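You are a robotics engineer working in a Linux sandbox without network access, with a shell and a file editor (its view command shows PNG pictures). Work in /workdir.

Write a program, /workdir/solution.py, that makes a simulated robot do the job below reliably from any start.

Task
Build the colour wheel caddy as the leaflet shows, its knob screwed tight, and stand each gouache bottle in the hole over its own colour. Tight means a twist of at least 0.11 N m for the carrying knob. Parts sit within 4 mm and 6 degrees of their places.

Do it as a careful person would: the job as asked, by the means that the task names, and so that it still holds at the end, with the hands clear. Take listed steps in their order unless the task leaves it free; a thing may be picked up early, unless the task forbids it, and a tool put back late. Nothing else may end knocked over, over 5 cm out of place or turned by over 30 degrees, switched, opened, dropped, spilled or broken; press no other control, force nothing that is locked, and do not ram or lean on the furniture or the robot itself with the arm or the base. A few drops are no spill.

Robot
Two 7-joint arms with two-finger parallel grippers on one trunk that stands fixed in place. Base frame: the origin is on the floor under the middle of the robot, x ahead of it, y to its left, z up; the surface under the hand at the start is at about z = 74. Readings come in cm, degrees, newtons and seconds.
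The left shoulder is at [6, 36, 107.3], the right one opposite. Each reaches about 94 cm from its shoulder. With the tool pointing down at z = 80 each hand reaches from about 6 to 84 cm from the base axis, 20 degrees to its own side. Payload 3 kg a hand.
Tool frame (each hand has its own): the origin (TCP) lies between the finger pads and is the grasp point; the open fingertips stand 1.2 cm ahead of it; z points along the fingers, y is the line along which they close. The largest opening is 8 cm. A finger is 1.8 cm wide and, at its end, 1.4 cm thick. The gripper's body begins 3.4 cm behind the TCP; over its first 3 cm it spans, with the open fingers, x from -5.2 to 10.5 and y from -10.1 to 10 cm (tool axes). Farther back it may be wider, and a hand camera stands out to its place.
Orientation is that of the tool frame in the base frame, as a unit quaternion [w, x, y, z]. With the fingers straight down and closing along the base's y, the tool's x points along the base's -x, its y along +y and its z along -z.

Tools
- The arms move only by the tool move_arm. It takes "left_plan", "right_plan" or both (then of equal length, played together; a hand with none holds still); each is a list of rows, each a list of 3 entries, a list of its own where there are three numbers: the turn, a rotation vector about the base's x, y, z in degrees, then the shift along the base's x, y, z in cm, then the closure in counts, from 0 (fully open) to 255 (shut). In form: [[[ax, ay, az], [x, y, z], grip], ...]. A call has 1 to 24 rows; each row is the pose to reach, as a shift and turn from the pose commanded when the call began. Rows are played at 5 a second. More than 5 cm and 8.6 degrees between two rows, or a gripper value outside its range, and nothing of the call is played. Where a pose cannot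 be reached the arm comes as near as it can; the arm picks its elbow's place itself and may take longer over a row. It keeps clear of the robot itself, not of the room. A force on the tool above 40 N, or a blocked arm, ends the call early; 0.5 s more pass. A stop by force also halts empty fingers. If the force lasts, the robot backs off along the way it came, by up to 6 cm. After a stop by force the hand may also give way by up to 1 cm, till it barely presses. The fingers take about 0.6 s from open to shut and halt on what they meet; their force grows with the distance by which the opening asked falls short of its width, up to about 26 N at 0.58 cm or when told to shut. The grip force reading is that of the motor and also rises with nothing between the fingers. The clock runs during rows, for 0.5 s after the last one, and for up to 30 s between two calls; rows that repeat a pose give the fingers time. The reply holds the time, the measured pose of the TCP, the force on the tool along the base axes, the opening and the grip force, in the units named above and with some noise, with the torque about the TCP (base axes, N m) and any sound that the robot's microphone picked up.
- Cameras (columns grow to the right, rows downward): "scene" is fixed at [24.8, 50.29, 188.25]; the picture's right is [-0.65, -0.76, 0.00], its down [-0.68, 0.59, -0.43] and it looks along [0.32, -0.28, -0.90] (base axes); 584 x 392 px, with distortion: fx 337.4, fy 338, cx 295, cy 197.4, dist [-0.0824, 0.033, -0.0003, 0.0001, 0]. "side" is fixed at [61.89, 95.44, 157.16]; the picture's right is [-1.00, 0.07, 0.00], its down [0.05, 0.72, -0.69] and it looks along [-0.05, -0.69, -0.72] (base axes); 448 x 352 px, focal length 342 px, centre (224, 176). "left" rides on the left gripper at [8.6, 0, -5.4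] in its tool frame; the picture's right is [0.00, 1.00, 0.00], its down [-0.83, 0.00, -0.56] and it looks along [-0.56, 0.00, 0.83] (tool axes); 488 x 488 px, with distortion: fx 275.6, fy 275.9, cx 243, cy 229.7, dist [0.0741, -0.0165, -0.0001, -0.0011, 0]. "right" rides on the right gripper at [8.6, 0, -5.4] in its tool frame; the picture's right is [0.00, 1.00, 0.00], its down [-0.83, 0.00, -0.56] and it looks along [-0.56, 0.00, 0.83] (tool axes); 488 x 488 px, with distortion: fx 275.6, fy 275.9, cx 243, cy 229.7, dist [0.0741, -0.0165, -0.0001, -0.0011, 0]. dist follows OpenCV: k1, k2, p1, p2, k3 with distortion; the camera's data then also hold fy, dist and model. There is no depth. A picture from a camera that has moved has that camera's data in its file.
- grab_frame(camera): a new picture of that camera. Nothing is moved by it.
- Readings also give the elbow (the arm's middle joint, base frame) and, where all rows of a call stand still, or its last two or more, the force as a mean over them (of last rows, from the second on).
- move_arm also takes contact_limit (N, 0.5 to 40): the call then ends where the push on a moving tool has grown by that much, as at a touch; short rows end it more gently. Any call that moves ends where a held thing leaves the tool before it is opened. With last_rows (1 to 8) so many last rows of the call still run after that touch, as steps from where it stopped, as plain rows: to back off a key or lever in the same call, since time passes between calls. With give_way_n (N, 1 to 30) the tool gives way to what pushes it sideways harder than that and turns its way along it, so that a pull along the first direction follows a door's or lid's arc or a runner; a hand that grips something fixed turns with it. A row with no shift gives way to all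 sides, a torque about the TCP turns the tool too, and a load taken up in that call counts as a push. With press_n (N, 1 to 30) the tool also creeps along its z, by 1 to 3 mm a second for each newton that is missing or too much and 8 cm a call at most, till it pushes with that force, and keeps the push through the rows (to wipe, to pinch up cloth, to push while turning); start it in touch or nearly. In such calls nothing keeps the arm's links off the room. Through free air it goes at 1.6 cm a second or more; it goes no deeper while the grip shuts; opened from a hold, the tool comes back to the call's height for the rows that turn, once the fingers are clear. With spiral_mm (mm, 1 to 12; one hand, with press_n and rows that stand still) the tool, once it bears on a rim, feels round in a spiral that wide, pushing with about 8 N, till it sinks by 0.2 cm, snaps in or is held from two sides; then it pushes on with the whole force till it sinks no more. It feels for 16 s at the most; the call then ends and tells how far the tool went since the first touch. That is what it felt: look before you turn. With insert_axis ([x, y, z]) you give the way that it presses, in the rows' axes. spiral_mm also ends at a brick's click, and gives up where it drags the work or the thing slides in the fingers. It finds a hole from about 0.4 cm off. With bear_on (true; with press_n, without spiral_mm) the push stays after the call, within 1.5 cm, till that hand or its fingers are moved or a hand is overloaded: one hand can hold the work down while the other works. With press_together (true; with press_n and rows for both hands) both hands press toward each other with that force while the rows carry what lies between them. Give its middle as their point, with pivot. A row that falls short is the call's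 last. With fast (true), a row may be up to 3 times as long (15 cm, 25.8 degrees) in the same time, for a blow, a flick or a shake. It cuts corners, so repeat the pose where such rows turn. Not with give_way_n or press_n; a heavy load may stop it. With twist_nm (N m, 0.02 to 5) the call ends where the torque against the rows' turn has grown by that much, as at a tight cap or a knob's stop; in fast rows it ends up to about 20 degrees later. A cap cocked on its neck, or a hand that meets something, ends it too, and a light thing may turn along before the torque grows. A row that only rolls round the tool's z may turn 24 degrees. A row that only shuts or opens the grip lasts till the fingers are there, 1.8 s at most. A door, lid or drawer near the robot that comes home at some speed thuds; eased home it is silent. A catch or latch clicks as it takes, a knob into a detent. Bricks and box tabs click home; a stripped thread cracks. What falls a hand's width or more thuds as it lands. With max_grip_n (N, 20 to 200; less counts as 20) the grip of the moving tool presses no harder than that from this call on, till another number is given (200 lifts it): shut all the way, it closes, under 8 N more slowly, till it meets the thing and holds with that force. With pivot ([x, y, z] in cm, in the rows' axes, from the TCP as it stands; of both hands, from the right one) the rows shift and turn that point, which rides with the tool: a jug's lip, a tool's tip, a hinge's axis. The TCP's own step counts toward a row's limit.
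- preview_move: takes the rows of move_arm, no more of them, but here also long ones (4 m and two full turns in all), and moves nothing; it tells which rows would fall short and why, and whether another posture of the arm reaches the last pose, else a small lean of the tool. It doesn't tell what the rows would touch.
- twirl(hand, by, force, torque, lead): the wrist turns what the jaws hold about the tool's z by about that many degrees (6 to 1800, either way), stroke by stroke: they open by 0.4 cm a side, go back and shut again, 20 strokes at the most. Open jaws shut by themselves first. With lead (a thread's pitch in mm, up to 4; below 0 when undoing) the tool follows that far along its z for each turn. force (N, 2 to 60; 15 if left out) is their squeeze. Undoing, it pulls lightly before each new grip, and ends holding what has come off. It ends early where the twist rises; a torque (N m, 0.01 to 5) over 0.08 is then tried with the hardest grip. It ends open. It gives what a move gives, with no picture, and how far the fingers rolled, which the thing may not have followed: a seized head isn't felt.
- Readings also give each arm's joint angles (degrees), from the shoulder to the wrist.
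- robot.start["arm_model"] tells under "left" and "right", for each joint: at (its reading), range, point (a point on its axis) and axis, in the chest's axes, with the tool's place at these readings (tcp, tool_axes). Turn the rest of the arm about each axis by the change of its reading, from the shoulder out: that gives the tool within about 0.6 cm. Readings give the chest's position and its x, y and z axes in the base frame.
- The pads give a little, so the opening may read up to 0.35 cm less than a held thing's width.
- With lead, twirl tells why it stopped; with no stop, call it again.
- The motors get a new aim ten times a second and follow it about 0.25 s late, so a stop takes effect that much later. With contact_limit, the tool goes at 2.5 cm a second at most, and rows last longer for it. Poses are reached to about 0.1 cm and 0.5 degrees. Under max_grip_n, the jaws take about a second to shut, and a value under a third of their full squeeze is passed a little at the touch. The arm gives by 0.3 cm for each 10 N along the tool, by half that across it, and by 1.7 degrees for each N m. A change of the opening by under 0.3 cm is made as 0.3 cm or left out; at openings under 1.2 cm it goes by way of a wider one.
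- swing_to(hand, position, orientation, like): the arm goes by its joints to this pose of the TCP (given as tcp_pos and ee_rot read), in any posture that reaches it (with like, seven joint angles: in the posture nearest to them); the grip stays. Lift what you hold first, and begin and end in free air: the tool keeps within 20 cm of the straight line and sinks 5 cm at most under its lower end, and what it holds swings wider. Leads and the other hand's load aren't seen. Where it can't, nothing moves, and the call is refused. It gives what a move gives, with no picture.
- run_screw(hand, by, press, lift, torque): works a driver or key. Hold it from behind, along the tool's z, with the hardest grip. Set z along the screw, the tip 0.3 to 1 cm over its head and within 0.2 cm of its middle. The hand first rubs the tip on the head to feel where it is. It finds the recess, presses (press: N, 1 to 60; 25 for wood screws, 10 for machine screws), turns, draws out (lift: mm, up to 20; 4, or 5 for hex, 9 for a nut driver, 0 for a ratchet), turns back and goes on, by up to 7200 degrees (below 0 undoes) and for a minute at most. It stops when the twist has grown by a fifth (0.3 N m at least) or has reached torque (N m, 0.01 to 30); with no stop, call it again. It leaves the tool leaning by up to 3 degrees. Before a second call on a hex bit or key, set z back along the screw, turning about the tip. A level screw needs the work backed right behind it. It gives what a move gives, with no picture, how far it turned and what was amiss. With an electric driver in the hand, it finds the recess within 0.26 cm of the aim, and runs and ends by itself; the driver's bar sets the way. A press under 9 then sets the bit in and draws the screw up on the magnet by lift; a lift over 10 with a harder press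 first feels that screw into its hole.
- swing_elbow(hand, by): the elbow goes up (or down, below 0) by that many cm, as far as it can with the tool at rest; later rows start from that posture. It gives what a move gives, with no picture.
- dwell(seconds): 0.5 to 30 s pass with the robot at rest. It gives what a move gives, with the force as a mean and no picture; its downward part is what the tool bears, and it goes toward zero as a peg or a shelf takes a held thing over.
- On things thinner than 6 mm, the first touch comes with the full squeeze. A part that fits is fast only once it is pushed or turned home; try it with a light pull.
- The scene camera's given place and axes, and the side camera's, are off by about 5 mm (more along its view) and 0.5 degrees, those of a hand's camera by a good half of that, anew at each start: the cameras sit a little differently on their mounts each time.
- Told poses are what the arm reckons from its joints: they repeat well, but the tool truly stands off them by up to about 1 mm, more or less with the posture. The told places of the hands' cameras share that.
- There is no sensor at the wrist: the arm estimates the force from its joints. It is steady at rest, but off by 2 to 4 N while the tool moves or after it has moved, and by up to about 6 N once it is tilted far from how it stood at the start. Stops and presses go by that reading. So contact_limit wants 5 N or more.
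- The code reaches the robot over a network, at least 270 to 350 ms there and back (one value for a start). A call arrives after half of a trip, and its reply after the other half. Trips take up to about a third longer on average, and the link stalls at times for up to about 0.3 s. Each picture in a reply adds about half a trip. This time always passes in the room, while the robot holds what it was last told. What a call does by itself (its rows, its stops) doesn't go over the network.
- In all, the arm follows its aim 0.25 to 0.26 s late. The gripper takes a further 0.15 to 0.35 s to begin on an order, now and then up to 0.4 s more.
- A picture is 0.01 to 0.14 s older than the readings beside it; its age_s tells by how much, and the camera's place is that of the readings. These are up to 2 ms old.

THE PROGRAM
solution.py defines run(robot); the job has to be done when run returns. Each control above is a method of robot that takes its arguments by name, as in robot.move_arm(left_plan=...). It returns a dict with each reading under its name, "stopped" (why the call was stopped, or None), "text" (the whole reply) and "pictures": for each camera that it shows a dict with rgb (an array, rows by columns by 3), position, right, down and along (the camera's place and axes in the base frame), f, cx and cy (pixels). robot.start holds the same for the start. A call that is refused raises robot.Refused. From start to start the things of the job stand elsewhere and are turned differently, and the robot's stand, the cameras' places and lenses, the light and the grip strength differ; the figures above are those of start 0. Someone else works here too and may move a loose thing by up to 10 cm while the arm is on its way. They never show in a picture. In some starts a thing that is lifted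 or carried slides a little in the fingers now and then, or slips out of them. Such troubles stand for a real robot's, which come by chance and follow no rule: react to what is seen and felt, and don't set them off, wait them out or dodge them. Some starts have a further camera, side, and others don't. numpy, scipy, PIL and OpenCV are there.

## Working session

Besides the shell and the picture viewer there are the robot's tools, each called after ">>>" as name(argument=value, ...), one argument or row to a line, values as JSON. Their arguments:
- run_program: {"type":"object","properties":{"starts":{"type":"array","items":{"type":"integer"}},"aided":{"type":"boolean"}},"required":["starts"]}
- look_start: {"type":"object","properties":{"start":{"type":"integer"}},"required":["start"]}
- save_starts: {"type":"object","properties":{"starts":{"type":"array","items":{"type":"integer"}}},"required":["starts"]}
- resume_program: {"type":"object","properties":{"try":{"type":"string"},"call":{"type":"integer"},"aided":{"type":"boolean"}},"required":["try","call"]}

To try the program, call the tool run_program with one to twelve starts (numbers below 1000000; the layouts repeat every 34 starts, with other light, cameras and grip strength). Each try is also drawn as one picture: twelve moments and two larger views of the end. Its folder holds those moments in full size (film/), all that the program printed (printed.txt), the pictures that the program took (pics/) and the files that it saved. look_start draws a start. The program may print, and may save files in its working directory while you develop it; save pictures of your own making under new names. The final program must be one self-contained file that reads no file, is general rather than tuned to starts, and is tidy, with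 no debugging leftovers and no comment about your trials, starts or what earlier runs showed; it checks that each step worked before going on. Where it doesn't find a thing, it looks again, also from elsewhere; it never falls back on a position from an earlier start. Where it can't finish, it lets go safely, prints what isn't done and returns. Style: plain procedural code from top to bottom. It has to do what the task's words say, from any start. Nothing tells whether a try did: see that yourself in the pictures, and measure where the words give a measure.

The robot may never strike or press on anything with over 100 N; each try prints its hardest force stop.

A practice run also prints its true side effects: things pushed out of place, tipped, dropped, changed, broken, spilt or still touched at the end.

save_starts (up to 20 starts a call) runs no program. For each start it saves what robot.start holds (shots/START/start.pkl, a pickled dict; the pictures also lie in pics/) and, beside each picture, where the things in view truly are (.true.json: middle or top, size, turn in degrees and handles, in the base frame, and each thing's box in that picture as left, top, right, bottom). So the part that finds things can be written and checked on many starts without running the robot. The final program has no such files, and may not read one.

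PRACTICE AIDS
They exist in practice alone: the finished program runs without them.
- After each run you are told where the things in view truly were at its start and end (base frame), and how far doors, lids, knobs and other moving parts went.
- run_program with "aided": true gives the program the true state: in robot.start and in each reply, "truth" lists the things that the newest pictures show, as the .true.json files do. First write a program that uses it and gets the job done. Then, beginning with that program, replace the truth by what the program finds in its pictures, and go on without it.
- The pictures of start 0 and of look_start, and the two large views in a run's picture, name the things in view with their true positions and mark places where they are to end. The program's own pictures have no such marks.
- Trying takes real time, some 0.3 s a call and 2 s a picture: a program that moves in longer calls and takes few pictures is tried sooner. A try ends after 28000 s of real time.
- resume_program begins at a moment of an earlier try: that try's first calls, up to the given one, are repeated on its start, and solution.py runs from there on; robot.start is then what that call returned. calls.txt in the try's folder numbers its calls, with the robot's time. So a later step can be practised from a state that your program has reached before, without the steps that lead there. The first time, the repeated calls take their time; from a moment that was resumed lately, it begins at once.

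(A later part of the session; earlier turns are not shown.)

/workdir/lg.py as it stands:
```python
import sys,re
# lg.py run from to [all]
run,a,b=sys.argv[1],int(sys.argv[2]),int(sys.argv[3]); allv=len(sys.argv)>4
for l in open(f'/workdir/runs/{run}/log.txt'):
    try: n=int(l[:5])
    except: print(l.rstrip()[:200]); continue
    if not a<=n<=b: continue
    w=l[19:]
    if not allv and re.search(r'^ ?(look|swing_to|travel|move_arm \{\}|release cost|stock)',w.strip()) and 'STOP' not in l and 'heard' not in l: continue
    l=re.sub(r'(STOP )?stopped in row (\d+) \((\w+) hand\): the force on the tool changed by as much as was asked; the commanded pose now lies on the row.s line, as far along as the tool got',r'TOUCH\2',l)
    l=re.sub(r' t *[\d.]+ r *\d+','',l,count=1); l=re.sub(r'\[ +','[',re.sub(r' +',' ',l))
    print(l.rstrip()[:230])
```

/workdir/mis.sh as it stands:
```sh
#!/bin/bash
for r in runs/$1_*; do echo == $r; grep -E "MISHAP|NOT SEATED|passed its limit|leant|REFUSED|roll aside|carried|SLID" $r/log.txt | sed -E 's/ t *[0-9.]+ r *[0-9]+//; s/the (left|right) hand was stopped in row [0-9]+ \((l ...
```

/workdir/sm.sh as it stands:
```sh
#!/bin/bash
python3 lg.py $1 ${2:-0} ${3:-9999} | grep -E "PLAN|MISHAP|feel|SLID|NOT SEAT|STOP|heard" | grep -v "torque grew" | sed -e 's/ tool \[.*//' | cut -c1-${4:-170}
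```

>>> run_program(
  starts=[241,243,244,245,246,248,250,251,252,254,255,256],
  aided=true,
)

```text
start 241: the program ran to its end; ended at 1244 s after 656 calls; force stops 0; side effects: none; picture: runs/055_start241/film.png
truly, at the start (base frame, cm): colour wheel base middle [69.0, 5.4, 80.0], turned -91.0 degrees; spacer pillar middle [57.9, 46.4, 77.3], turned 157.0 degrees; spacer pillar middle [54.9, 35.8, 77.9], turned 1.0 degrees; spacer pillar middle [62.9, 45.3, 77.9], turned -111.0 degrees; spacer pillar middle [49.4, 9.9, 77.3], turned -25.0 degrees; guide plate middle [75.0, 27.6, 76.2], turned 100.0 degrees; red gouache bottle middle [72.7, -32.9, 80.1], turned -31.0 degrees; orange gouache bottle middle [84.2, 3.9, 80.1], turned 119.0 degrees; yellow gouache bottle middle [73.6, -27.3, 80.1], turned -165.0 degrees; green gouache bottle middle [66.2, -33.2, 80.1], turned -105.0 degrees; teal gouache bottle middle [65.7, -27.3, 80.1], turned 116.0 degrees; blue gouache bottle middle [85.9, -7.6, 80.1], turned -162.0 degrees; purple gouache bottle middle [79.8, -27.8, 80.1], turned -167.0 degrees; pink gouache bottle middle [82.5, -34.3, 80.1], turned -63.0 degrees; carrying knob middle [53.0, -16.0, 76.6], turned 122.0 degrees; painted t-shirt middle [75.8, -48.5, 77.7], its own corners (two of the hem, then the upper outer ends) [[75.4, -40.6, 74.7], [76.2, -47.8, 74.7], [65.9, -53.3, 74.7], [83.5, -43.1, 74.7]], the middle of its top edge [73.4, -56.8, 75.0], 20% lying open
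truly, at the end (base frame, cm): colour wheel base middle [69.0, 5.5, 80.0], turned -90.0 degrees; spacer pillar middle [71.4, 3.0, 79.3], turned 57.0 degrees; spacer pillar middle [66.6, 7.8, 79.3], turned 136.0 degrees; spacer pillar middle [71.4, 7.8, 79.3], turned -87.0 degrees; spacer pillar middle [66.6, 3.0, 79.3], turned -110.0 degrees; guide plate middle [69.0, 5.4, 82.4], turned 90.0 degrees; red gouache bottle middle [75.8, 5.4, 81.4], turned -22.0 degrees; orange gouache bottle middle [73.8, 10.2, 81.4], turned 34.0 degrees; yellow gouache bottle middle [69.0, 12.3, 81.4], turned -74.0 degrees; green gouache bottle middle [64.2, 10.2, 81.4], turned 29.0 degrees; teal gouache bottle middle [62.2, 5.4, 81.4], turned 146.0 degrees; blue gouache bottle middle [64.2, 0.6, 81.4], turned -137.0 degrees; purple gouache bottle middle [69.0, -1.4, 81.4], turned -138.0 degrees; pink gouache bottle middle [73.8, 0.7, 81.4], turned 51.0 degrees; carrying knob middle [69.0, 5.5, 86.8], turned -169.0 degrees
The caddy is built and filled.
built 14 calls 656 real 1675

start 243: the program ran to its end; ended at 1790 s after 905 calls; force stops 0; side effects: none; picture: runs/055_start243/film.png
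truly, at the start (base frame, cm): colour wheel base middle [66.8, 13.9, 80.0], turned -87.0 degrees; spacer pillar middle [53.0, 54.3, 77.4], turned 47.0 degrees; spacer pillar middle [57.9, 49.5, 78.0], turned -154.0 degrees; spacer pillar middle [51.7, 41.6, 78.0], turned 50.0 degrees; spacer pillar middle [39.8, 21.1, 77.4], turned -44.0 degrees; guide plate middle [73.1, 45.1, 76.3], turned -151.0 degrees; red gouache bottle middle [85.9, -15.8, 80.2], turned 128.0 degrees; orange gouache bottle middle [77.0, -5.9, 80.2], turned -171.0 degrees; yellow gouache bottle middle [79.8, -22.1, 80.2], turned -140.0 degrees; green gouache bottle middle [67.3, -23.9, 80.2], turned -101.0 degrees; teal gouache bottle middle [70.8, -8.8, 80.2], turned -157.0 degrees; blue gouache bottle middle [85.1, 8.7, 80.2], turned -88.0 degrees; purple gouache bottle middle [78.3, -14.2, 80.2], turned -120.0 degrees; pink gouache bottle middle [93.1, -31.5, 76.2], turned -174.0 degrees; carrying knob middle [65.4, -18.5, 76.8], turned -37.0 degrees; caddy project board middle [68.8, 14.0, 75.5], turned -87.0 degrees
truly, at the end (base frame, cm): colour wheel base middle [67.1, 13.9, 80.0], turned -86.0 degrees; spacer pillar middle [64.6, 16.1, 79.4], turned 25.0 degrees; spacer pillar middle [69.3, 16.4, 79.4], turned -163.0 degrees; spacer pillar middle [69.6, 11.7, 79.4], turned -8.0 degrees; spacer pillar middle [64.9, 11.4, 79.4], turned -80.0 degrees; guide plate middle [67.1, 13.9, 82.5], turned -176.0 degrees; red gouache bottle middle [73.8, 14.3, 81.5], turned 143.0 degrees; orange gouache bottle middle [71.5, 18.9, 81.5], turned 72.0 degrees; yellow gouache bottle middle [66.7, 20.6, 81.5], turned -76.0 degrees; green gouache bottle middle [62.0, 18.4, 81.5], turned -51.0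 degrees; teal gouache bottle middle [60.4, 13.4, 81.5], turned -139.0 degrees; blue gouache bottle middle [62.7, 8.8, 81.5], turned -4.0 degrees; purple gouache bottle middle [67.5, 7.1, 81.5], turned -86.0 degrees; pink gouache bottle middle [72.2, 9.4, 81.5], turned 78.0 degrees; carrying knob middle [67.1, 13.9, 86.8], turned -31.0 degrees
The caddy is built and filled.
built 14 calls 905 real 2325

start 244: the program ran to its end; ended at 1458 s after 742 calls; force stops 3, the hardest at 70 N; side effects: none; picture: runs/055_start244/film.png
truly, at the start (base frame, cm): colour wheel base middle [64.6, -1.7, 79.8], turned -87.0 degrees; spacer pillar middle [33.0, 36.7, 77.2], turned 19.0 degrees; spacer pillar middle [43.0, 21.5, 77.2], turned -143.0 degrees; spacer pillar middle [46.9, 24.0, 77.2], turned 30.0 degrees; spacer pillar middle [48.3, 3.5, 77.2], turned 82.0 degrees; guide plate middle [65.3, 27.9, 76.1], turned -177.0 degrees; red gouache bottle middle [91.5, -36.1, 76.0], turned -85.0 degrees; orange gouache bottle middle [79.4, -16.9, 80.0], turned -42.0 degrees; yellow gouache bottle middle [62.4, -19.4, 80.0], turned 173.0 degrees; green gouache bottle middle [72.1, -31.2, 80.0], turned 104.0 degrees; teal gouache bottle middle [73.0, -25.6, 80.0], turned 62.0 degrees; blue gouache bottle middle [81.3, -1.5, 80.0], turned -158.0 degrees; purple gouache bottle middle [66.3, -26.1, 80.0], turned 86.0 degrees; pink gouache bottle middle [65.8, -31.3, 80.0], turned 60.0 degrees; carrying knob middle [59.3, -26.4, 76.7], turned 50.0 degrees; caddy project board middle [66.1, 1.5, 75.4], turned -87.0 degrees
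truly, at the end (base frame, cm): colour wheel base middle [39.2, -24.0, 80.9], turned -108.0 degrees; spacer pillar middle [40.8, -26.9, 80.3], turned 5.0 degrees; spacer pillar middle [36.4, -25.4, 79.7], turned 151.0 degrees; spacer pillar middle [37.8, -20.9, 80.2], turned 173.0 degrees; spacer pillar middle [42.2, -22.4, 80.9], turned 128.0 degrees; guide plate middle [38.8, -24.1, 83.3], turned 162.0 degrees; red gouache bottle middle [91.5, -36.1, 76.0], turned -85.0 degrees; orange gouache bottle middle [79.4, -16.9, 80.0], turned -42.0 degrees; yellow gouache bottle middle [62.4, -19.4, 80.0], turned 173.0 degrees; green gouache bottle middle [72.2, -31.2, 80.0], turned 104.0 degrees; teal gouache bottle middle [73.0, -25.6, 80.0], turned 62.0 degrees; blue gouache bottle middle [81.3, -1.5, 80.0], turned -158.0 degrees; purple gouache bottle middle [46.8, -21.2, 76.0], turned 14.0 degrees; pink gouache bottle middle [65.9, -31.4, 80.0], turned 60.0 degrees; carrying knob middle [44.9, 27.2, 76.2], turned -85.0 degrees
Not done: plate, knob, green, yellow, orange, red, pink, purple, blue, teal, the knob's tightening
built 4 calls 742 real 1966

start 245: the program ran to its end; ended at 1486 s after 772 calls; force stops 0; side effects: none; picture: runs/055_start245/film.png
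truly, at the start (base frame, cm): colour wheel base middle [64.3, 9.9, 79.2], turned -85.0 degrees; spacer pillar middle [40.3, 43.8, 76.7], turned -158.0 degrees; spacer pillar middle [58.9, 23.0, 77.3], turned -179.0 degrees; spacer pillar middle [57.4, 46.8, 77.3], turned -55.0 degrees; spacer pillar middle [42.4, 16.0, 76.7], turned 7.0 degrees; guide plate middle [66.7, 36.2, 75.6], turned -85.0 degrees; red gouache bottle middle [66.4, -24.8, 79.4], turned 128.0 degrees; orange gouache bottle middle [81.8, 7.6, 79.4], turned 77.0 degrees; yellow gouache bottle middle [68.8, -17.4, 79.4], turned 72.0 degrees; green gouache bottle middle [93.0, -23.2, 75.5], turned -82.0 degrees; teal gouache bottle middle [63.2, -8.9, 79.4], turned -85.0 degrees; blue gouache bottle middle [80.5, 1.9, 79.4], turned 174.0 degrees; purple gouache bottle middle [75.3, -34.2, 76.9], turned -161.0 degrees; pink gouache bottle middle [74.4, -12.7, 79.4], turned 69.0 degrees; carrying knob middle [51.6, -11.0, 75.9], turned -143.0 degrees; painted t-shirt middle [76.7, -43.1, 76.8], its own corners (two of the hem, then the upper outer ends) [[75.6, -35.1, 74.0], [76.7, -42.6, 74.1], [67.5, -48.8, 74.0], [83.9, -36.7, 74.0]], the middle of its top edge [75.3, -51.6, 74.4], 20% lying open
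truly, at the end (base frame, cm): colour wheel base middle [64.3, 9.9, 79.2], turned -84.0 degrees; spacer pillar middle [66.9, 7.8, 78.6], turned 122.0 degrees; spacer pillar middle [66.3, 12.5, 78.6], turned -119.0 degrees; spacer pillar middle [61.7, 12.0, 78.6], turned 66.0 degrees; spacer pillar middle [62.2, 7.3, 78.6], turned -27.0 degrees; guide plate middle [64.3, 9.9, 81.7], turned -84.0 degrees; red gouache bottle middle [70.9, 10.6, 80.7], turned 23.0 degrees; orange gouache bottle middle [68.5, 15.0, 80.7], turned -32.0 degrees; yellow gouache bottle middle [63.6, 16.5, 80.7], turned 47.0 degrees; green gouache bottle middle [59.1, 14.1, 80.7], turned -133.0 degrees; teal gouache bottle middle [57.6, 9.2, 80.7], turned -65.0 degrees; blue gouache bottle middle [60.0, 4.7, 80.7], turned -105.0 degrees; purple gouache bottle middle [65.0, 3.2, 80.7], turned 66.0 degrees; pink gouache bottle middle [69.4, 5.7, 80.7], turned 150.0 degrees; carrying knob middle [64.3, 9.9, 85.9], turned -167.0 degrees
The caddy is built and filled.
built 14 calls 772 real 1866

start 246: the program ran to its end; ended at 1557 s after 789 calls; force stops 0; side effects: none; picture: runs/055_start246/film.png
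truly, at the start (base frame, cm): colour wheel base middle [75.0, 2.0, 78.8], turned 84.0 degrees; spacer pillar middle [58.7, 48.2, 76.3], turned -147.0 degrees; spacer pillar middle [62.0, 27.7, 76.9], turned 108.0 degrees; spacer pillar middle [69.6, 38.1, 76.9], turned -34.0 degrees; spacer pillar middle [54.5, 13.1, 76.3], turned 88.0 degrees; guide plate middle [85.2, 33.5, 75.3], turned 177.0 degrees; red gouache bottle middle [80.9, -23.1, 79.0], turned -10.0 degrees; orange gouache bottle middle [91.1, 5.4, 79.0], turned -135.0 degrees; yellow gouache bottle middle [86.3, -29.5, 79.0], turned -49.0 degrees; green gouache bottle middle [92.0, -42.3, 75.2], turned 1.0 degrees; teal gouache bottle middle [80.6, -29.3, 79.0], turned -140.0 degrees; blue gouache bottle middle [74.4, -16.8, 79.0], turned -7.0 degrees; purple gouache bottle middle [68.9, -18.1, 79.0], turned 167.0 degrees; pink gouache bottle middle [69.3, -30.5, 79.0], turned -10.0 degrees; carrying knob middle [59.9, -17.7, 75.8], turned -30.0 degrees; caddy project board middle [75.3, 3.7, 74.5], turned -95.0 degrees
truly, at the end (base frame, cm): colour wheel base middle [75.0, 2.0, 78.8], turned 86.0 degrees; spacer pillar middle [72.9, 4.4, 78.2], turned -6.0 degrees; spacer pillar middle [77.1, -0.4, 78.2], turned 33.0 degrees; spacer pillar middle [72.5, -0.1, 78.2], turned -147.0 degrees; spacer pillar middle [77.4, 4.2, 78.2], turned 29.0 degrees; guide plate middle [75.0, 2.1, 81.1], turned 87.0 degrees; red gouache bottle middle [68.5, 2.5, 80.2], turned 15.0 degrees; orange gouache bottle middle [70.2, -2.2, 80.2], turned -35.0 degrees; yellow gouache bottle middle [74.5, -4.4, 80.2], turned 37.0 degrees; green gouache bottle middle [79.2, -2.8, 80.2], turned 5.0 degrees; teal gouache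 bottle middle [81.4, 1.6, 80.2], turned -63.0 degrees; blue gouache bottle middle [79.8, 6.3, 80.2], turned -91.0 degrees; purple gouache bottle middle [75.4, 8.5, 80.2], turned 163.0 degrees; pink gouache bottle middle [70.7, 6.9, 80.2], turned 120.0 degrees; carrying knob middle [75.0, 2.1, 85.3], turned 88.0 degrees
The caddy is built and filled.
built 14 calls 789 real 2004

start 248: the program ran to its end; ended at 1517 s after 798 calls; force stops 0; side effects: none; picture: runs/055_start248/film.png
truly, at the start (base frame, cm): colour wheel base middle [76.6, 11.7, 78.4], turned -99.0 degrees; spacer pillar middle [53.3, 53.3, 75.9], turned 142.0 degrees; spacer pillar middle [47.4, 30.4, 75.9], turned 98.0 degrees; spacer pillar middle [39.9, 30.7, 75.9], turned 128.0 degrees; spacer pillar middle [62.6, 26.9, 76.5], turned 146.0 degrees; guide plate middle [72.3, 48.1, 74.9], turned 83.0 degrees; red gouache bottle middle [88.2, -35.3, 74.8], turned 12.0 degrees; orange gouache bottle middle [85.4, -6.8, 78.6], turned 74.0 degrees; yellow gouache bottle middle [83.6, -12.4, 78.6], turned -28.0 degrees; green gouache bottle middle [83.8, -21.2, 78.6], turned -41.0 degrees; teal gouache bottle middle [66.2, -7.8, 78.6], turned -91.0 degrees; blue gouache bottle middle [76.5, -3.5, 78.6], turned -150.0 degrees; purple gouache bottle middle [67.6, -26.1, 78.6], turned -64.0 degrees; pink gouache bottle middle [73.0, -14.8, 78.6], turned 9.0 degrees; carrying knob middle [48.3, -17.3, 74.8], turned 16.0 degrees; painted t-shirt middle [75.8, -43.7, 76.5], its own corners (two of the hem, then the upper outer ends) [[75.4, -35.8, 73.4], [76.2, -43.0, 73.4], [65.9, -48.4, 73.4], [83.5, -38.3, 73.4]], the middle of its top edge [73.4, -52.0, 73.8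], 20% lying open
truly, at the end (base frame, cm): colour wheel base middle [74.6, 12.7, 78.4], turned -95.0 degrees; spacer pillar middle [72.5, 15.2, 77.8], turned -89.0 degrees; spacer pillar middle [76.6, 10.2, 77.8], turned 22.0 degrees; spacer pillar middle [72.1, 10.6, 77.8], turned 59.0 degrees; spacer pillar middle [77.1, 14.8, 77.8], turned -129.0 degrees; guide plate middle [74.6, 12.6, 80.8], turned -5.0 degrees; red gouache bottle middle [81.0, 12.1, 79.8], turned 93.0 degrees; orange gouache bottle middle [79.6, 16.8, 79.8], turned -171.0 degrees; yellow gouache bottle middle [75.2, 19.1, 79.8], turned -38.0 degrees; green gouache bottle middle [70.4, 17.7, 79.8], turned -52.0 degrees; teal gouache bottle middle [68.2, 13.3, 79.8], turned -80.0 degrees; blue gouache bottle middle [69.6, 8.5, 79.8], turned -159.0 degrees; purple gouache bottle middle [74.0, 6.2, 79.8], turned -40.0 degrees; pink gouache bottle middle [78.8, 7.7, 79.8], turned 109.0 degrees; carrying knob middle [74.6, 12.7, 84.9], turned 42.0 degrees
The caddy is built and filled.
built 14 calls 798 real 1924

start 250: the program ran to its end; ended at 1550 s after 823 calls; force stops 0; side effects: none; picture: runs/055_start250/film.png
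truly, at the start (base frame, cm): colour wheel base middle [70.6, 14.6, 80.0], turned -175.0 degrees; spacer pillar middle [54.5, 51.7, 77.6], turned 54.0 degrees; spacer pillar middle [39.9, 32.4, 77.6], turned 103.0 degrees; spacer pillar middle [39.9, 40.2, 77.6], turned 80.0 degrees; spacer pillar middle [47.7, 12.8, 77.6], turned 137.0 degrees; guide plate middle [67.6, 40.7, 76.5], turned 89.0 degrees; red gouache bottle middle [74.7, -27.3, 79.6], turned 38.0 degrees; orange gouache bottle middle [75.1, -3.5, 80.2], turned 128.0 degrees; yellow gouache bottle middle [74.7, -21.0, 80.2], turned 164.0 degrees; green gouache bottle middle [65.7, -18.6, 80.2], turned -117.0 degrees; teal gouache bottle middle [81.8, -16.2, 80.2], turned 175.0 degrees; blue gouache bottle middle [62.6, -3.7, 80.2], turned -144.0 degrees; purple gouache bottle middle [62.0, -32.1, 76.4], turned -177.0 degrees; pink gouache bottle middle [88.5, -17.7, 79.6], turned -28.0 degrees; carrying knob middle [55.1, -10.5, 77.0], turned 56.0 degrees; caddy project board middle [65.6, 12.8, 75.8], turned -89.0 degrees
truly, at the end (base frame, cm): colour wheel base middle [67.5, 14.5, 80.0], turned -174.0 degrees; spacer pillar middle [69.9, 12.6, 79.4], turned -25.0 degrees; spacer pillar middle [69.4, 17.1, 79.4], turned 119.0 degrees; spacer pillar middle [65.4, 12.0, 79.4], turned -13.0 degrees; spacer pillar middle [64.9, 16.6, 79.4], turned -11.0 degrees; guide plate middle [67.4, 14.5, 82.4], turned 6.0 degrees; red gouache bottle middle [68.1, 8.2, 81.4], turned 75.0 degrees; orange gouache bottle middle [72.5, 10.5, 81.4], turned -106.0 degrees; yellow gouache bottle middle [73.8, 15.3, 81.4], turned 25.0 degrees; green gouache bottle middle [71.4, 19.5, 81.4], turned 112.0 degrees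; teal gouache bottle middle [66.8, 20.9, 81.4], turned 146.0 degrees; blue gouache bottle middle [62.4, 18.5, 81.4], turned -111.0 degrees; purple gouache bottle middle [61.1, 13.8, 81.4], turned 113.0 degrees; pink gouache bottle middle [63.5, 9.5, 81.4], turned -26.0 degrees; carrying knob middle [67.5, 14.6, 86.5], turned 174.0 degrees
The caddy is built and filled.
built 14 calls 823 real 2012

start 251: the program ran to its end; ended at 1411 s after 733 calls; force stops 0; side effects: none; picture: runs/055_start251/film.png
truly, at the start (base frame, cm): colour wheel base middle [62.7, -6.1, 78.5], turned -77.0 degrees; spacer pillar middle [53.6, 37.0, 76.0], turned 83.0 degrees; spacer pillar middle [48.3, 19.7, 76.0], turned 140.0 degrees; spacer pillar middle [44.2, 11.4, 76.0], turned -167.0 degrees; spacer pillar middle [43.7, -21.2, 76.0], turned 115.0 degrees; guide plate middle [68.7, 26.5, 74.9], turned -119.0 degrees; red gouache bottle middle [64.9, -38.8, 78.7], turned -98.0 degrees; orange gouache bottle middle [78.3, -21.4, 78.7], turned 165.0 degrees; yellow gouache bottle middle [58.1, -27.1, 78.7], turned -97.0 degrees; green gouache bottle middle [71.9, -39.3, 78.7], turned -160.0 degrees; teal gouache bottle middle [85.5, -39.0, 74.8], turned 85.0 degrees; blue gouache bottle middle [63.6, -23.4, 78.7], turned -21.0 degrees; purple gouache bottle middle [78.4, -45.1, 78.7], turned 117.0 degrees; pink gouache bottle middle [62.3, -46.7, 78.7], turned 69.0 degrees; carrying knob middle [52.6, -42.5, 75.4], turned -93.0 degrees; caddy project board middle [64.3, -8.2, 74.1], turned -93.0 degrees
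truly, at the end (base frame, cm): colour wheel base middle [62.7, -6.0, 78.5], turned -69.0 degrees; spacer pillar middle [59.7, -4.7, 77.9], turned -122.0 degrees; spacer pillar middle [61.4, -9.0, 77.9], turned 61.0 degrees; spacer pillar middle [65.7, -7.4, 77.9], turned -66.0 degrees; spacer pillar middle [64.1, -3.0, 77.9], turned 55.0 degrees; guide plate middle [62.8, -6.0, 80.9], turned -159.0 degrees; red gouache bottle middle [68.9, -3.6, 79.9], turned -77.0 degrees; orange gouache bottle middle [65.4, -0.1, 79.9], turned 91.0 degrees; yellow gouache bottle middle [60.4, 0.2, 79.9], turned -112.0 degrees; green gouache bottle middle [56.7, -3.3, 79.9], turned -138.0 degrees; teal gouache bottle middle [56.6, -8.4, 79.9], turned 65.0 degrees; blue gouache bottle middle [60.0, -12.1, 79.9], turned -15.0 degrees; purple gouache bottle middle [65.1, -12.2, 79.9], turned -116.0 degrees; pink gouache bottle middle [68.7, -8.8, 79.9], turned -166.0 degrees; carrying knob middle [62.7, -6.0, 85.1], turned 120.0 degrees
The caddy is built and filled.
built 14 calls 733 real 1863

start 252: the program ran to its end; ended at 1348 s after 703 calls; force stops 0; side effects: none; picture: runs/055_start252/film.png
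truly, at the start (base frame, cm): colour wheel base middle [71.2, -6.8, 78.3], turned -91.0 degrees; spacer pillar middle [49.1, 25.9, 75.8], turned 148.0 degrees; spacer pillar middle [55.8, 18.6, 75.8], turned 27.0 degrees; spacer pillar middle [65.2, 29.4, 76.4], turned -114.0 degrees; spacer pillar middle [49.4, 0.4, 75.8], turned 101.0 degrees; guide plate middle [79.8, 21.9, 74.8], turned 0.0 degrees; red gouache bottle middle [67.6, -37.2, 78.5], turned -15.0 degrees; orange gouache bottle middle [85.4, -28.3, 78.5], turned -72.0 degrees; yellow gouache bottle middle [72.9, -37.7, 78.5], turned 8.0 degrees; green gouache bottle middle [72.4, -43.8, 78.5], turned 76.0 degrees; teal gouache bottle middle [67.9, -24.9, 78.5], turned -91.0 degrees; blue gouache bottle middle [88.7, -22.7, 78.5], turned -136.0 degrees; purple gouache bottle middle [69.2, -30.8, 78.5], turned 165.0 degrees; pink gouache bottle middle [88.1, -39.5, 78.5], turned -77.0 degrees; carrying knob middle [52.6, -24.1, 74.7], turned 76.0 degrees; caddy project board middle [73.1, -6.9, 74.0], turned -91.0 degrees
truly, at the end (base frame, cm): colour wheel base middle [71.3, -6.6, 78.3], turned -91.0 degrees; spacer pillar middle [69.0, -4.3, 77.7], turned -48.0 degrees; spacer pillar middle [73.6, -4.4, 77.7], turned -34.0 degrees; spacer pillar middle [73.5, -9.0, 77.7], turned -39.0 degrees; spacer pillar middle [68.9, -8.9, 77.7], turned 55.0 degrees; guide plate middle [71.3, -6.7, 80.7], turned -2.0 degrees; red gouache bottle middle [77.8, -6.8, 79.7], turned 71.0 degrees; orange gouache bottle middle [76.0, -2.2, 79.7], turned -29.0 degrees; yellow gouache bottle middle [71.4, -0.1, 79.7], turned 142.0 degrees; green gouache bottle middle [66.8, -1.9, 79.7], turned -105.0 degrees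; teal gouache bottle middle [64.7, -6.5, 79.7], turned -63.0 degrees; blue gouache bottle middle [66.5, -11.1, 79.7], turned -124.0 degrees; purple gouache bottle middle [71.1, -13.2, 79.7], turned -165.0 degrees; pink gouache bottle middle [75.8, -11.4, 79.7], turned 41.0 degrees; carrying knob middle [71.3, -6.6, 84.8], turned -18.0 degrees
The caddy is built and filled.
built 14 calls 703 real 1819

start 254: the program ran to its end; ended at 1501 s after 787 calls; force stops 0; side effects: none; picture: runs/055_start254/film.png
truly, at the start (base frame, cm): colour wheel base middle [77.1, -2.7, 78.2], turned -174.0 degrees; spacer pillar middle [62.6, 42.4, 75.8], turned -173.0 degrees; spacer pillar middle [64.2, 21.6, 76.4], turned 72.0 degrees; spacer pillar middle [56.5, 28.1, 75.8], turned 129.0 degrees; spacer pillar middle [57.1, 13.4, 76.4], turned 85.0 degrees; guide plate middle [77.6, 27.8, 74.8], turned -100.0 degrees; red gouache bottle middle [85.9, -24.5, 78.4], turned -156.0 degrees; orange gouache bottle middle [69.8, -19.4, 78.4], turned -63.0 degrees; yellow gouache bottle middle [80.2, -39.7, 77.9], turned 110.0 degrees; green gouache bottle middle [85.1, -29.8, 78.4], turned 65.0 degrees; teal gouache bottle middle [75.6, -25.7, 78.4], turned -119.0 degrees; blue gouache bottle middle [76.2, -19.6, 78.4], turned 24.0 degrees; purple gouache bottle middle [68.6, -32.6, 78.4], turned 83.0 degrees; pink gouache bottle middle [69.6, -26.6, 78.4], turned 134.0 degrees; carrying knob middle [56.9, -26.9, 75.3], turned -105.0 degrees; painted t-shirt middle [75.4, -52.6, 76.4], its own corners (two of the hem, then the upper outer ends) [[75.2, -44.7, 73.3], [75.8, -51.9, 73.3], [65.4, -57.2, 73.3], [83.3, -47.4, 73.3]], the middle of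 its top edge [72.8, -60.9, 73.7], 20% lying open
truly, at the end (base frame, cm): colour wheel base middle [77.0, -2.5, 78.2], turned 180.0 degrees; spacer pillar middle [74.7, -0.3, 77.7], turned 143.0 degrees; spacer pillar middle [79.2, -4.8, 77.7], turned 151.0 degrees; spacer pillar middle [79.2, -0.3, 77.7], turned 43.0 degrees; spacer pillar middle [74.7, -4.8, 77.7], turned -2.0 degrees; guide plate middle [77.0, -2.5, 80.5], turned -180.0 degrees; red gouache bottle middle [77.0, -8.9, 79.6], turned 6.0 degrees; orange gouache bottle middle [81.5, -7.0, 79.6], turned -13.0 degrees; yellow gouache bottle middle [83.3, -2.6, 79.6], turned 125.0 degrees; green gouache bottle middle [81.5, 1.9, 79.6], turned 110.0 degrees; teal gouache bottle middle [76.9, 3.8, 79.6], turned 32.0 degrees; blue gouache bottle middle [72.5, 2.0, 79.6], turned 43.0 degrees; purple gouache bottle middle [70.6, -2.5, 79.6], turned -143.0 degrees; pink gouache bottle middle [72.5, -7.0, 79.6], turned 103.0 degrees; carrying knob middle [77.0, -2.5, 84.6], turned 103.0 degrees
The caddy is built and filled.
built 14 calls 787 real 1914

start 255: the program ran to its end; ended at 1649 s after 872 calls; force stops 0; side effects: none; picture: runs/055_start255/film.png
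truly, at the start (base frame, cm): colour wheel base middle [67.4, 0.3, 79.9], turned -92.0 degrees; spacer pillar middle [55.3, 35.4, 77.9], turned 178.0 degrees; spacer pillar middle [63.2, 31.5, 77.9], turned -172.0 degrees; spacer pillar middle [49.1, 21.5, 77.3], turned -71.0 degrees; spacer pillar middle [54.8, 15.5, 77.9], turned -138.0 degrees; guide plate middle [76.5, 26.0, 76.3], turned 178.0 degrees; red gouache bottle middle [91.6, -26.7, 76.2], turned -92.0 degrees; orange gouache bottle middle [74.3, -20.6, 80.0], turned -158.0 degrees; yellow gouache bottle middle [63.5, -25.1, 80.0], turned -92.0 degrees; green gouache bottle middle [78.2, -45.5, 76.6], turned -180.0 degrees; teal gouache bottle middle [65.5, -32.3, 80.0], turned -92.0 degrees; blue gouache bottle middle [83.9, -8.4, 80.0], turned 122.0 degrees; purple gouache bottle middle [76.1, -27.8, 80.0], turned 124.0 degrees; pink gouache bottle middle [91.3, -34.5, 76.2], turned -93.0 degrees; carrying knob middle [57.2, -25.8, 76.8], turned -36.0 degrees; caddy project board middle [69.3, 0.3, 75.5], turned -92.0 degrees
truly, at the end (base frame, cm): colour wheel base middle [67.5, 0.2, 79.9], turned -93.0 degrees; spacer pillar middle [65.4, 2.6, 79.3], turned -50.0 degrees; spacer pillar middle [65.1, -2.0, 79.2], turned 75.0 degrees; spacer pillar middle [69.8, -2.2, 79.3], turned -149.0 degrees; spacer pillar middle [70.0, 2.5, 79.3], turned -66.0 degrees; guide plate middle [67.6, 0.2, 82.2], turned 177.0 degrees; red gouache bottle middle [74.1, -0.1, 81.3], turned -65.0 degrees; orange gouache bottle middle [72.4, 4.7, 81.3], turned -41.0 degrees; yellow gouache bottle middle [67.9, 6.7, 81.3], turned -79.0 degrees; green gouache bottle middle [63.1, 5.1, 81.3], turned -46.0 degrees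; teal gouache bottle middle [61.0, 0.6, 81.3], turned -50.0 degrees; blue gouache bottle middle [62.7, -4.1, 81.3], turned 135.0 degrees; purple gouache bottle middle [67.2, -6.4, 81.3], turned 167.0 degrees; pink gouache bottle middle [72.0, -4.7, 81.3], turned 37.0 degrees; carrying knob middle [67.5, 0.2, 86.4], turned 52.0 degrees
The caddy is built and filled.
built 14 calls 872 real 2067

start 256: the program ran to its end; ended at 1605 s after 847 calls; force stops 0; side effects: none; picture: runs/055_start256/film.png
truly, at the start (base frame, cm): colour wheel base middle [73.7, 9.8, 79.3], turned 70.0 degrees; spacer pillar middle [44.4, 34.3, 76.9], turned 41.0 degrees; spacer pillar middle [52.5, 32.5, 76.9], turned -15.0 degrees; spacer pillar middle [48.1, 22.2, 76.9], turned -105.0 degrees; spacer pillar middle [54.2, 0.9, 77.4], turned -137.0 degrees; guide plate middle [69.8, 34.2, 75.8], turned 90.0 degrees; red gouache bottle middle [74.0, -22.0, 79.5], turned -82.0 degrees; orange gouache bottle middle [80.1, -8.8, 79.5], turned 164.0 degrees; yellow gouache bottle middle [66.4, -42.0, 75.7], turned -2.0 degrees; green gouache bottle middle [91.3, -35.5, 75.7], turned 87.0 degrees; teal gouache bottle middle [64.8, -29.4, 79.5], turned -93.0 degrees; blue gouache bottle middle [65.3, -11.4, 79.5], turned 159.0 degrees; purple gouache bottle middle [80.5, -27.6, 79.5], turned 95.0 degrees; pink gouache bottle middle [74.8, -28.9, 79.5], turned -98.0 degrees; carrying knob middle [58.0, -21.6, 76.3], turned -66.0 degrees; caddy project board middle [69.6, 2.4, 75.1], turned -91.0 degrees
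truly, at the end (base frame, cm): colour wheel base middle [73.7, 9.7, 79.3], turned 72.0 degrees; spacer pillar middle [75.2, 6.8, 78.7], turned -52.0 degrees; spacer pillar middle [70.9, 8.3, 78.8], turned 154.0 degrees; spacer pillar middle [76.6, 11.2, 78.7], turned -32.0 degrees; spacer pillar middle [72.3, 12.5, 78.7], turned -105.0 degrees; guide plate middle [73.7, 9.7, 81.7], turned -18.0 degrees; red gouache bottle middle [67.6, 11.6, 80.7], turned 63.0 degrees; orange gouache bottle middle [68.1, 6.7, 80.7], turned -153.0 degrees; yellow gouache bottle middle [71.8, 3.5, 80.7], turned -20.0 degrees; green gouache bottle middle [76.7, 4.0, 80.7], turned 47.0 degrees; teal gouache bottle middle [79.8, 7.7, 80.7], turned -25.0 degrees; blue gouache bottle middle [79.4, 12.7, 80.7], turned 98.0 degrees; purple gouache bottle middle [75.7, 15.9, 80.7], turned -123.0 degrees; pink gouache bottle middle [70.8, 15.5, 80.7], turned 15.0 degrees; carrying knob middle [73.7, 9.7, 85.8], turned 7.0 degrees
The caddy is built and filled.
built 14 calls 847 real 1960
```

```bash
cd /workdir; ./mis.sh 055 130; ./sm.sh 055_start244 190 9999 180 | head -40
```

```text
== runs/055_start241
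== runs/055_start243
 304 MISHAP the knob has slipped out of the fingers
 789 PLAN roll aside bottle pink [ 93.16 -31.47  76.18] {'cost': (-11.436213458021452), 'hand': 'right', 'P': ([ 94.99, -29.67,  7
== runs/055_start244
 232 MISHAP the pillar does not go in
 588 MISHAP the caddy is not where it was
 590 move_arm {} l [42.38, 13.52, 88.37] F [1.8, -0.8, -0.7] w 3.53 STOP stopped in row 3 (left hand): the force on the tool passe
 590 MISHAP the force on the tool passed its limit at 54 N (the readings are from after the stop)
 593 move_arm {} l [42.12, 5.73, 87.69] F [0.3, 0.0, -2.6] w 3.53 STOP stopped in row 3 (left hand): the force on the tool passed 
 593 MISHAP the force on the tool passed its limit at 47 N (the readings are from after the stop)
 636 MISHAP the caddy is not where it was
 638 move_arm {} l [38.12, -24.81, 88.73] F [2.2, 1.7, -0.9] w 2.4 STOP stopped in row 3 (left hand): the force on the tool passed
 638 MISHAP the force on the tool passed its limit at 70 N (the readings are from after the stop)
 642 hold knob SLID 2.59 [ 0.24  0.17 -2.35] turn [-0.45  7.03  0.03] score 0.82/0.64 gain 0.78/-0.58 TRUE[carrying e[ 0.01 -0.17 
 675 NOT SEATED plate
 675 MISHAP the caddy was not found again
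 697 MISHAP the caddy was not found again
 719 MISHAP the caddy was not found again
 741 MISHAP the caddy was not found again
== runs/055_start245
== runs/055_start246
  84 carried [-4.04  2.03  0.  ] [-4.04  2.07  0.01]
 299 hold knob SLID 0.51 [ 0.43  0.07 -0.1 ] turn [ 0.07 -1.61  0.18] score 0.66/0.42 gain 0.64/-0.29 TRUE[carrying e[ 0.05 -0.04 
 504 PLAN roll aside bottle green [ 91.95 -42.24  75.12] {'cost': (-8.042255219043497), 'hand': 'right', 'P': ([ 93.12, -40.7 ,  7
 772 carried [ 4.14 -1.96  0.  ] [ 4.2  -1.95  0.04]
== runs/055_start248
  88 carried [-2.01  1.1  -0.  ] [-2.01  1.09 -0.03]
== runs/055_start250
  94 carried [-2.95 -0.17 -0.  ] [-2.96 -0.15  0.04]
 447 MISHAP the bottle has slipped out of the fingers
== runs/055_start251
== runs/055_start252
 184 REFUSED [  48.   61.   -0.   64.   -8.   14. -170.] [12. 51.  0. 68. 41. 78. 59.] [47.5, 60.7, 0.0, 63.8, -7.9, 14.0, -170.2]
 185 REFUSED [  48.   61.   -0.   64.   -8.   14. -170.] [ 30.  56.  -0.  66.  17.  46. -56.] [47.5, 60.7, 0.0, 63.8, -7.9, 14.0, 
 188 REFUSED [ 30.  56.  -0.  66.  17.  46. -56.] [12. 51.  0. 68. 41. 78. 59.] [30.7, 55.8, -1.5, 65.8, 18.3, 46.5, -56.7]
 461 MISHAP no clear way for the right hand
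 461 MISHAP no clear way for the right hand
 461 MISHAP no clear way for the right hand
 461 MISHAP no clear way for the right hand
 522 MISHAP no clear way for the right hand
 522 MISHAP no clear way for the right hand
 522 MISHAP no clear way for the right hand
 522 MISHAP no clear way for the right hand
== runs/055_start254
  87 carried [-6.   -1.99 -0.  ] [-6.01 -1.96  0.  ]
 144 hold pillar SLID 0.11 [0.03 0.   0.07] turn [ 0.27 -0.72  0.1 ] score 0.71/0.77 gain 0.24/-0.26 TRUE[spacer e[ 0.   -0.12  0.
 496 MISHAP the bottle has slipped out of the fingers
 621 MISHAP the bottle has slipped out of the fingers
 769 carried [5.73 2.21 0.  ] [5.55 2.26 0.03]
== runs/055_start255
== runs/055_start256
 192 feel [0.06 0.06 0. ] at [0.06 0.04 1.14]
 197 feel [-0.06 0.1 0. ] at [-0.06 0.12 1.15]
 202 feel [0.08 -0.1 0. ] at [0.04 -0.09 1.16]
 207 feel [-0.12 0. 0. ] at [-0.12 -0.02 1.14]
 212 feel [0.16 -0.04 0. ] at [0.21 -0.06 0.38]
 217 feel [-0.08 -0.14 0. ] at [-0.11 -0.13 0.38]
 222 feel [0.06 0.16 0. ] at [0.06 0.17 0.4 ]
 228 feel [0.14 0.06 0. ] at [0.11 0.13 0.38]
 232 MISHAP the pillar does not go in at call 232
 261 PLAN pillar None [47.17 24.01 77.28] tilt 0 left ((4.5, 30, 0, 1.8), (345)) cost 1.3 pillar 2 [61.6 0.44 76.43] 0.0
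 284 feel [0. 0. 0.] at [-0.03 -0.02 1.08]
 290 feel [0.04 0.04 0. ] at [0.08 -0. 0.28]
 296 PLAN pillar None [48.32 3.5 77.24] tilt 0 left ((4.5, 30, 0, 1.8), (315)) cost 1.5 pillar 1 [66.32 0.86 76.46] 0.0
 320 feel [0. 0. 0.] at [-0.01 -0.02 0.24]
 326 PLAN pillar None [32.98 36.75 77.16] tilt 0 right ((4.5, -30, 0, 1.8), (150)) cost 4.2 pillar 4 [66.75 -3.87 76.44] 0.0
 351 feel [0. 0. 0.] at [-0.01 0.03 0.64]
 356 feel [0.02 -0.06 0. ] at [0.03 -0.05 0.67]
 361 feel [-0.06 -0.04 0. ] at [-0.06 0.02 -0.07]
 374 PLAN plate None [65.3 27.94 75.69] tilt 0 left ((1.25, 0, 0, 1.6), (270)) cost 1.3 plate [64.13 -1.72 81.83] 0.0
 398 feel [0. 0. 0.] at [-0.01 0.02 3.61]
 403 feel [0.02 -0.06 0. ] at [0.06 -0.03 3.6 ]
 408 feel [-0.06 -0.04 0. ] at [-0.06 -0.05 3.59]
 413 feel [0.06 0.06 0. ] at [0.06 0.05 3.57]
 418 feel [-0.08 0.04 0. ] at [-0.09 0.02 3.58]
 424 feel [-0.02 0.1 0. ] at [-0.03 0.12 0.21]
 437 PLAN bottle purple [66.32 -26.09 80.05] tilt 0 right ((9.0, 0, 0, 1.8), (60)) cost 4.0 None [42. -10. 74.47] 0.0
 461 PLAN knob None [58.98 -26.51 76.52] tilt 81 right ((5.1, -90, 0.48, 2.0), (0)) cost 13.6 None [45.19 6. 75.54] 81.0
 496 PLAN knob None [41.92 6.04 76.03] tilt 80 left ((5.1, 68, 0.48, 2.0), (180)) cost 6.8 None [42. 14. 74.47] 0.0
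 521 PLAN knob None [41.91 14.17 77.7 ] tilt 0 left ((5.2, 0, 0, 1.8), (285)) cost 0.0 knob [64.2 -1.77 83.41] 0.0
 544 feel [0. 0. 0.] at [0.04 0. 1.39]
 549 feel [-0.04 -0.04 0. ] at [-0.06 -0.02 1.38]
 554 feel [-0.02 0.06 0. ] at [0.01 0.16 0.95]
 559 feel [0.02 -0.08 0. ] at [-0. -0.07 0.97]
 564 feel [0.04 0.08 0. ] at [0.01 0.02 0.96]
 568 feel [0.1 -0.06 0. ] at [0.08 -0.07 1.4 ]
 573 feel [-0.08 0.06 0. ] at [-0.04 0.05 1.39]
 578 feel [0.1 0.02 0. ] at [0.09 0.18 0.95]
 583 feel [-0.08 -0.1 0. ] at [-0.07 -0.06 0.97]
 588 MISHAP the caddy is not where it was at call 588
 590 move_arm {} l [42.38, 13.52, 88.37] F [1.8, -0.8, -0.7] w 3.53 STOP stopped in row 3 (left hand): the force on the tool passed its limit at 54 N (the readings are from after t
```

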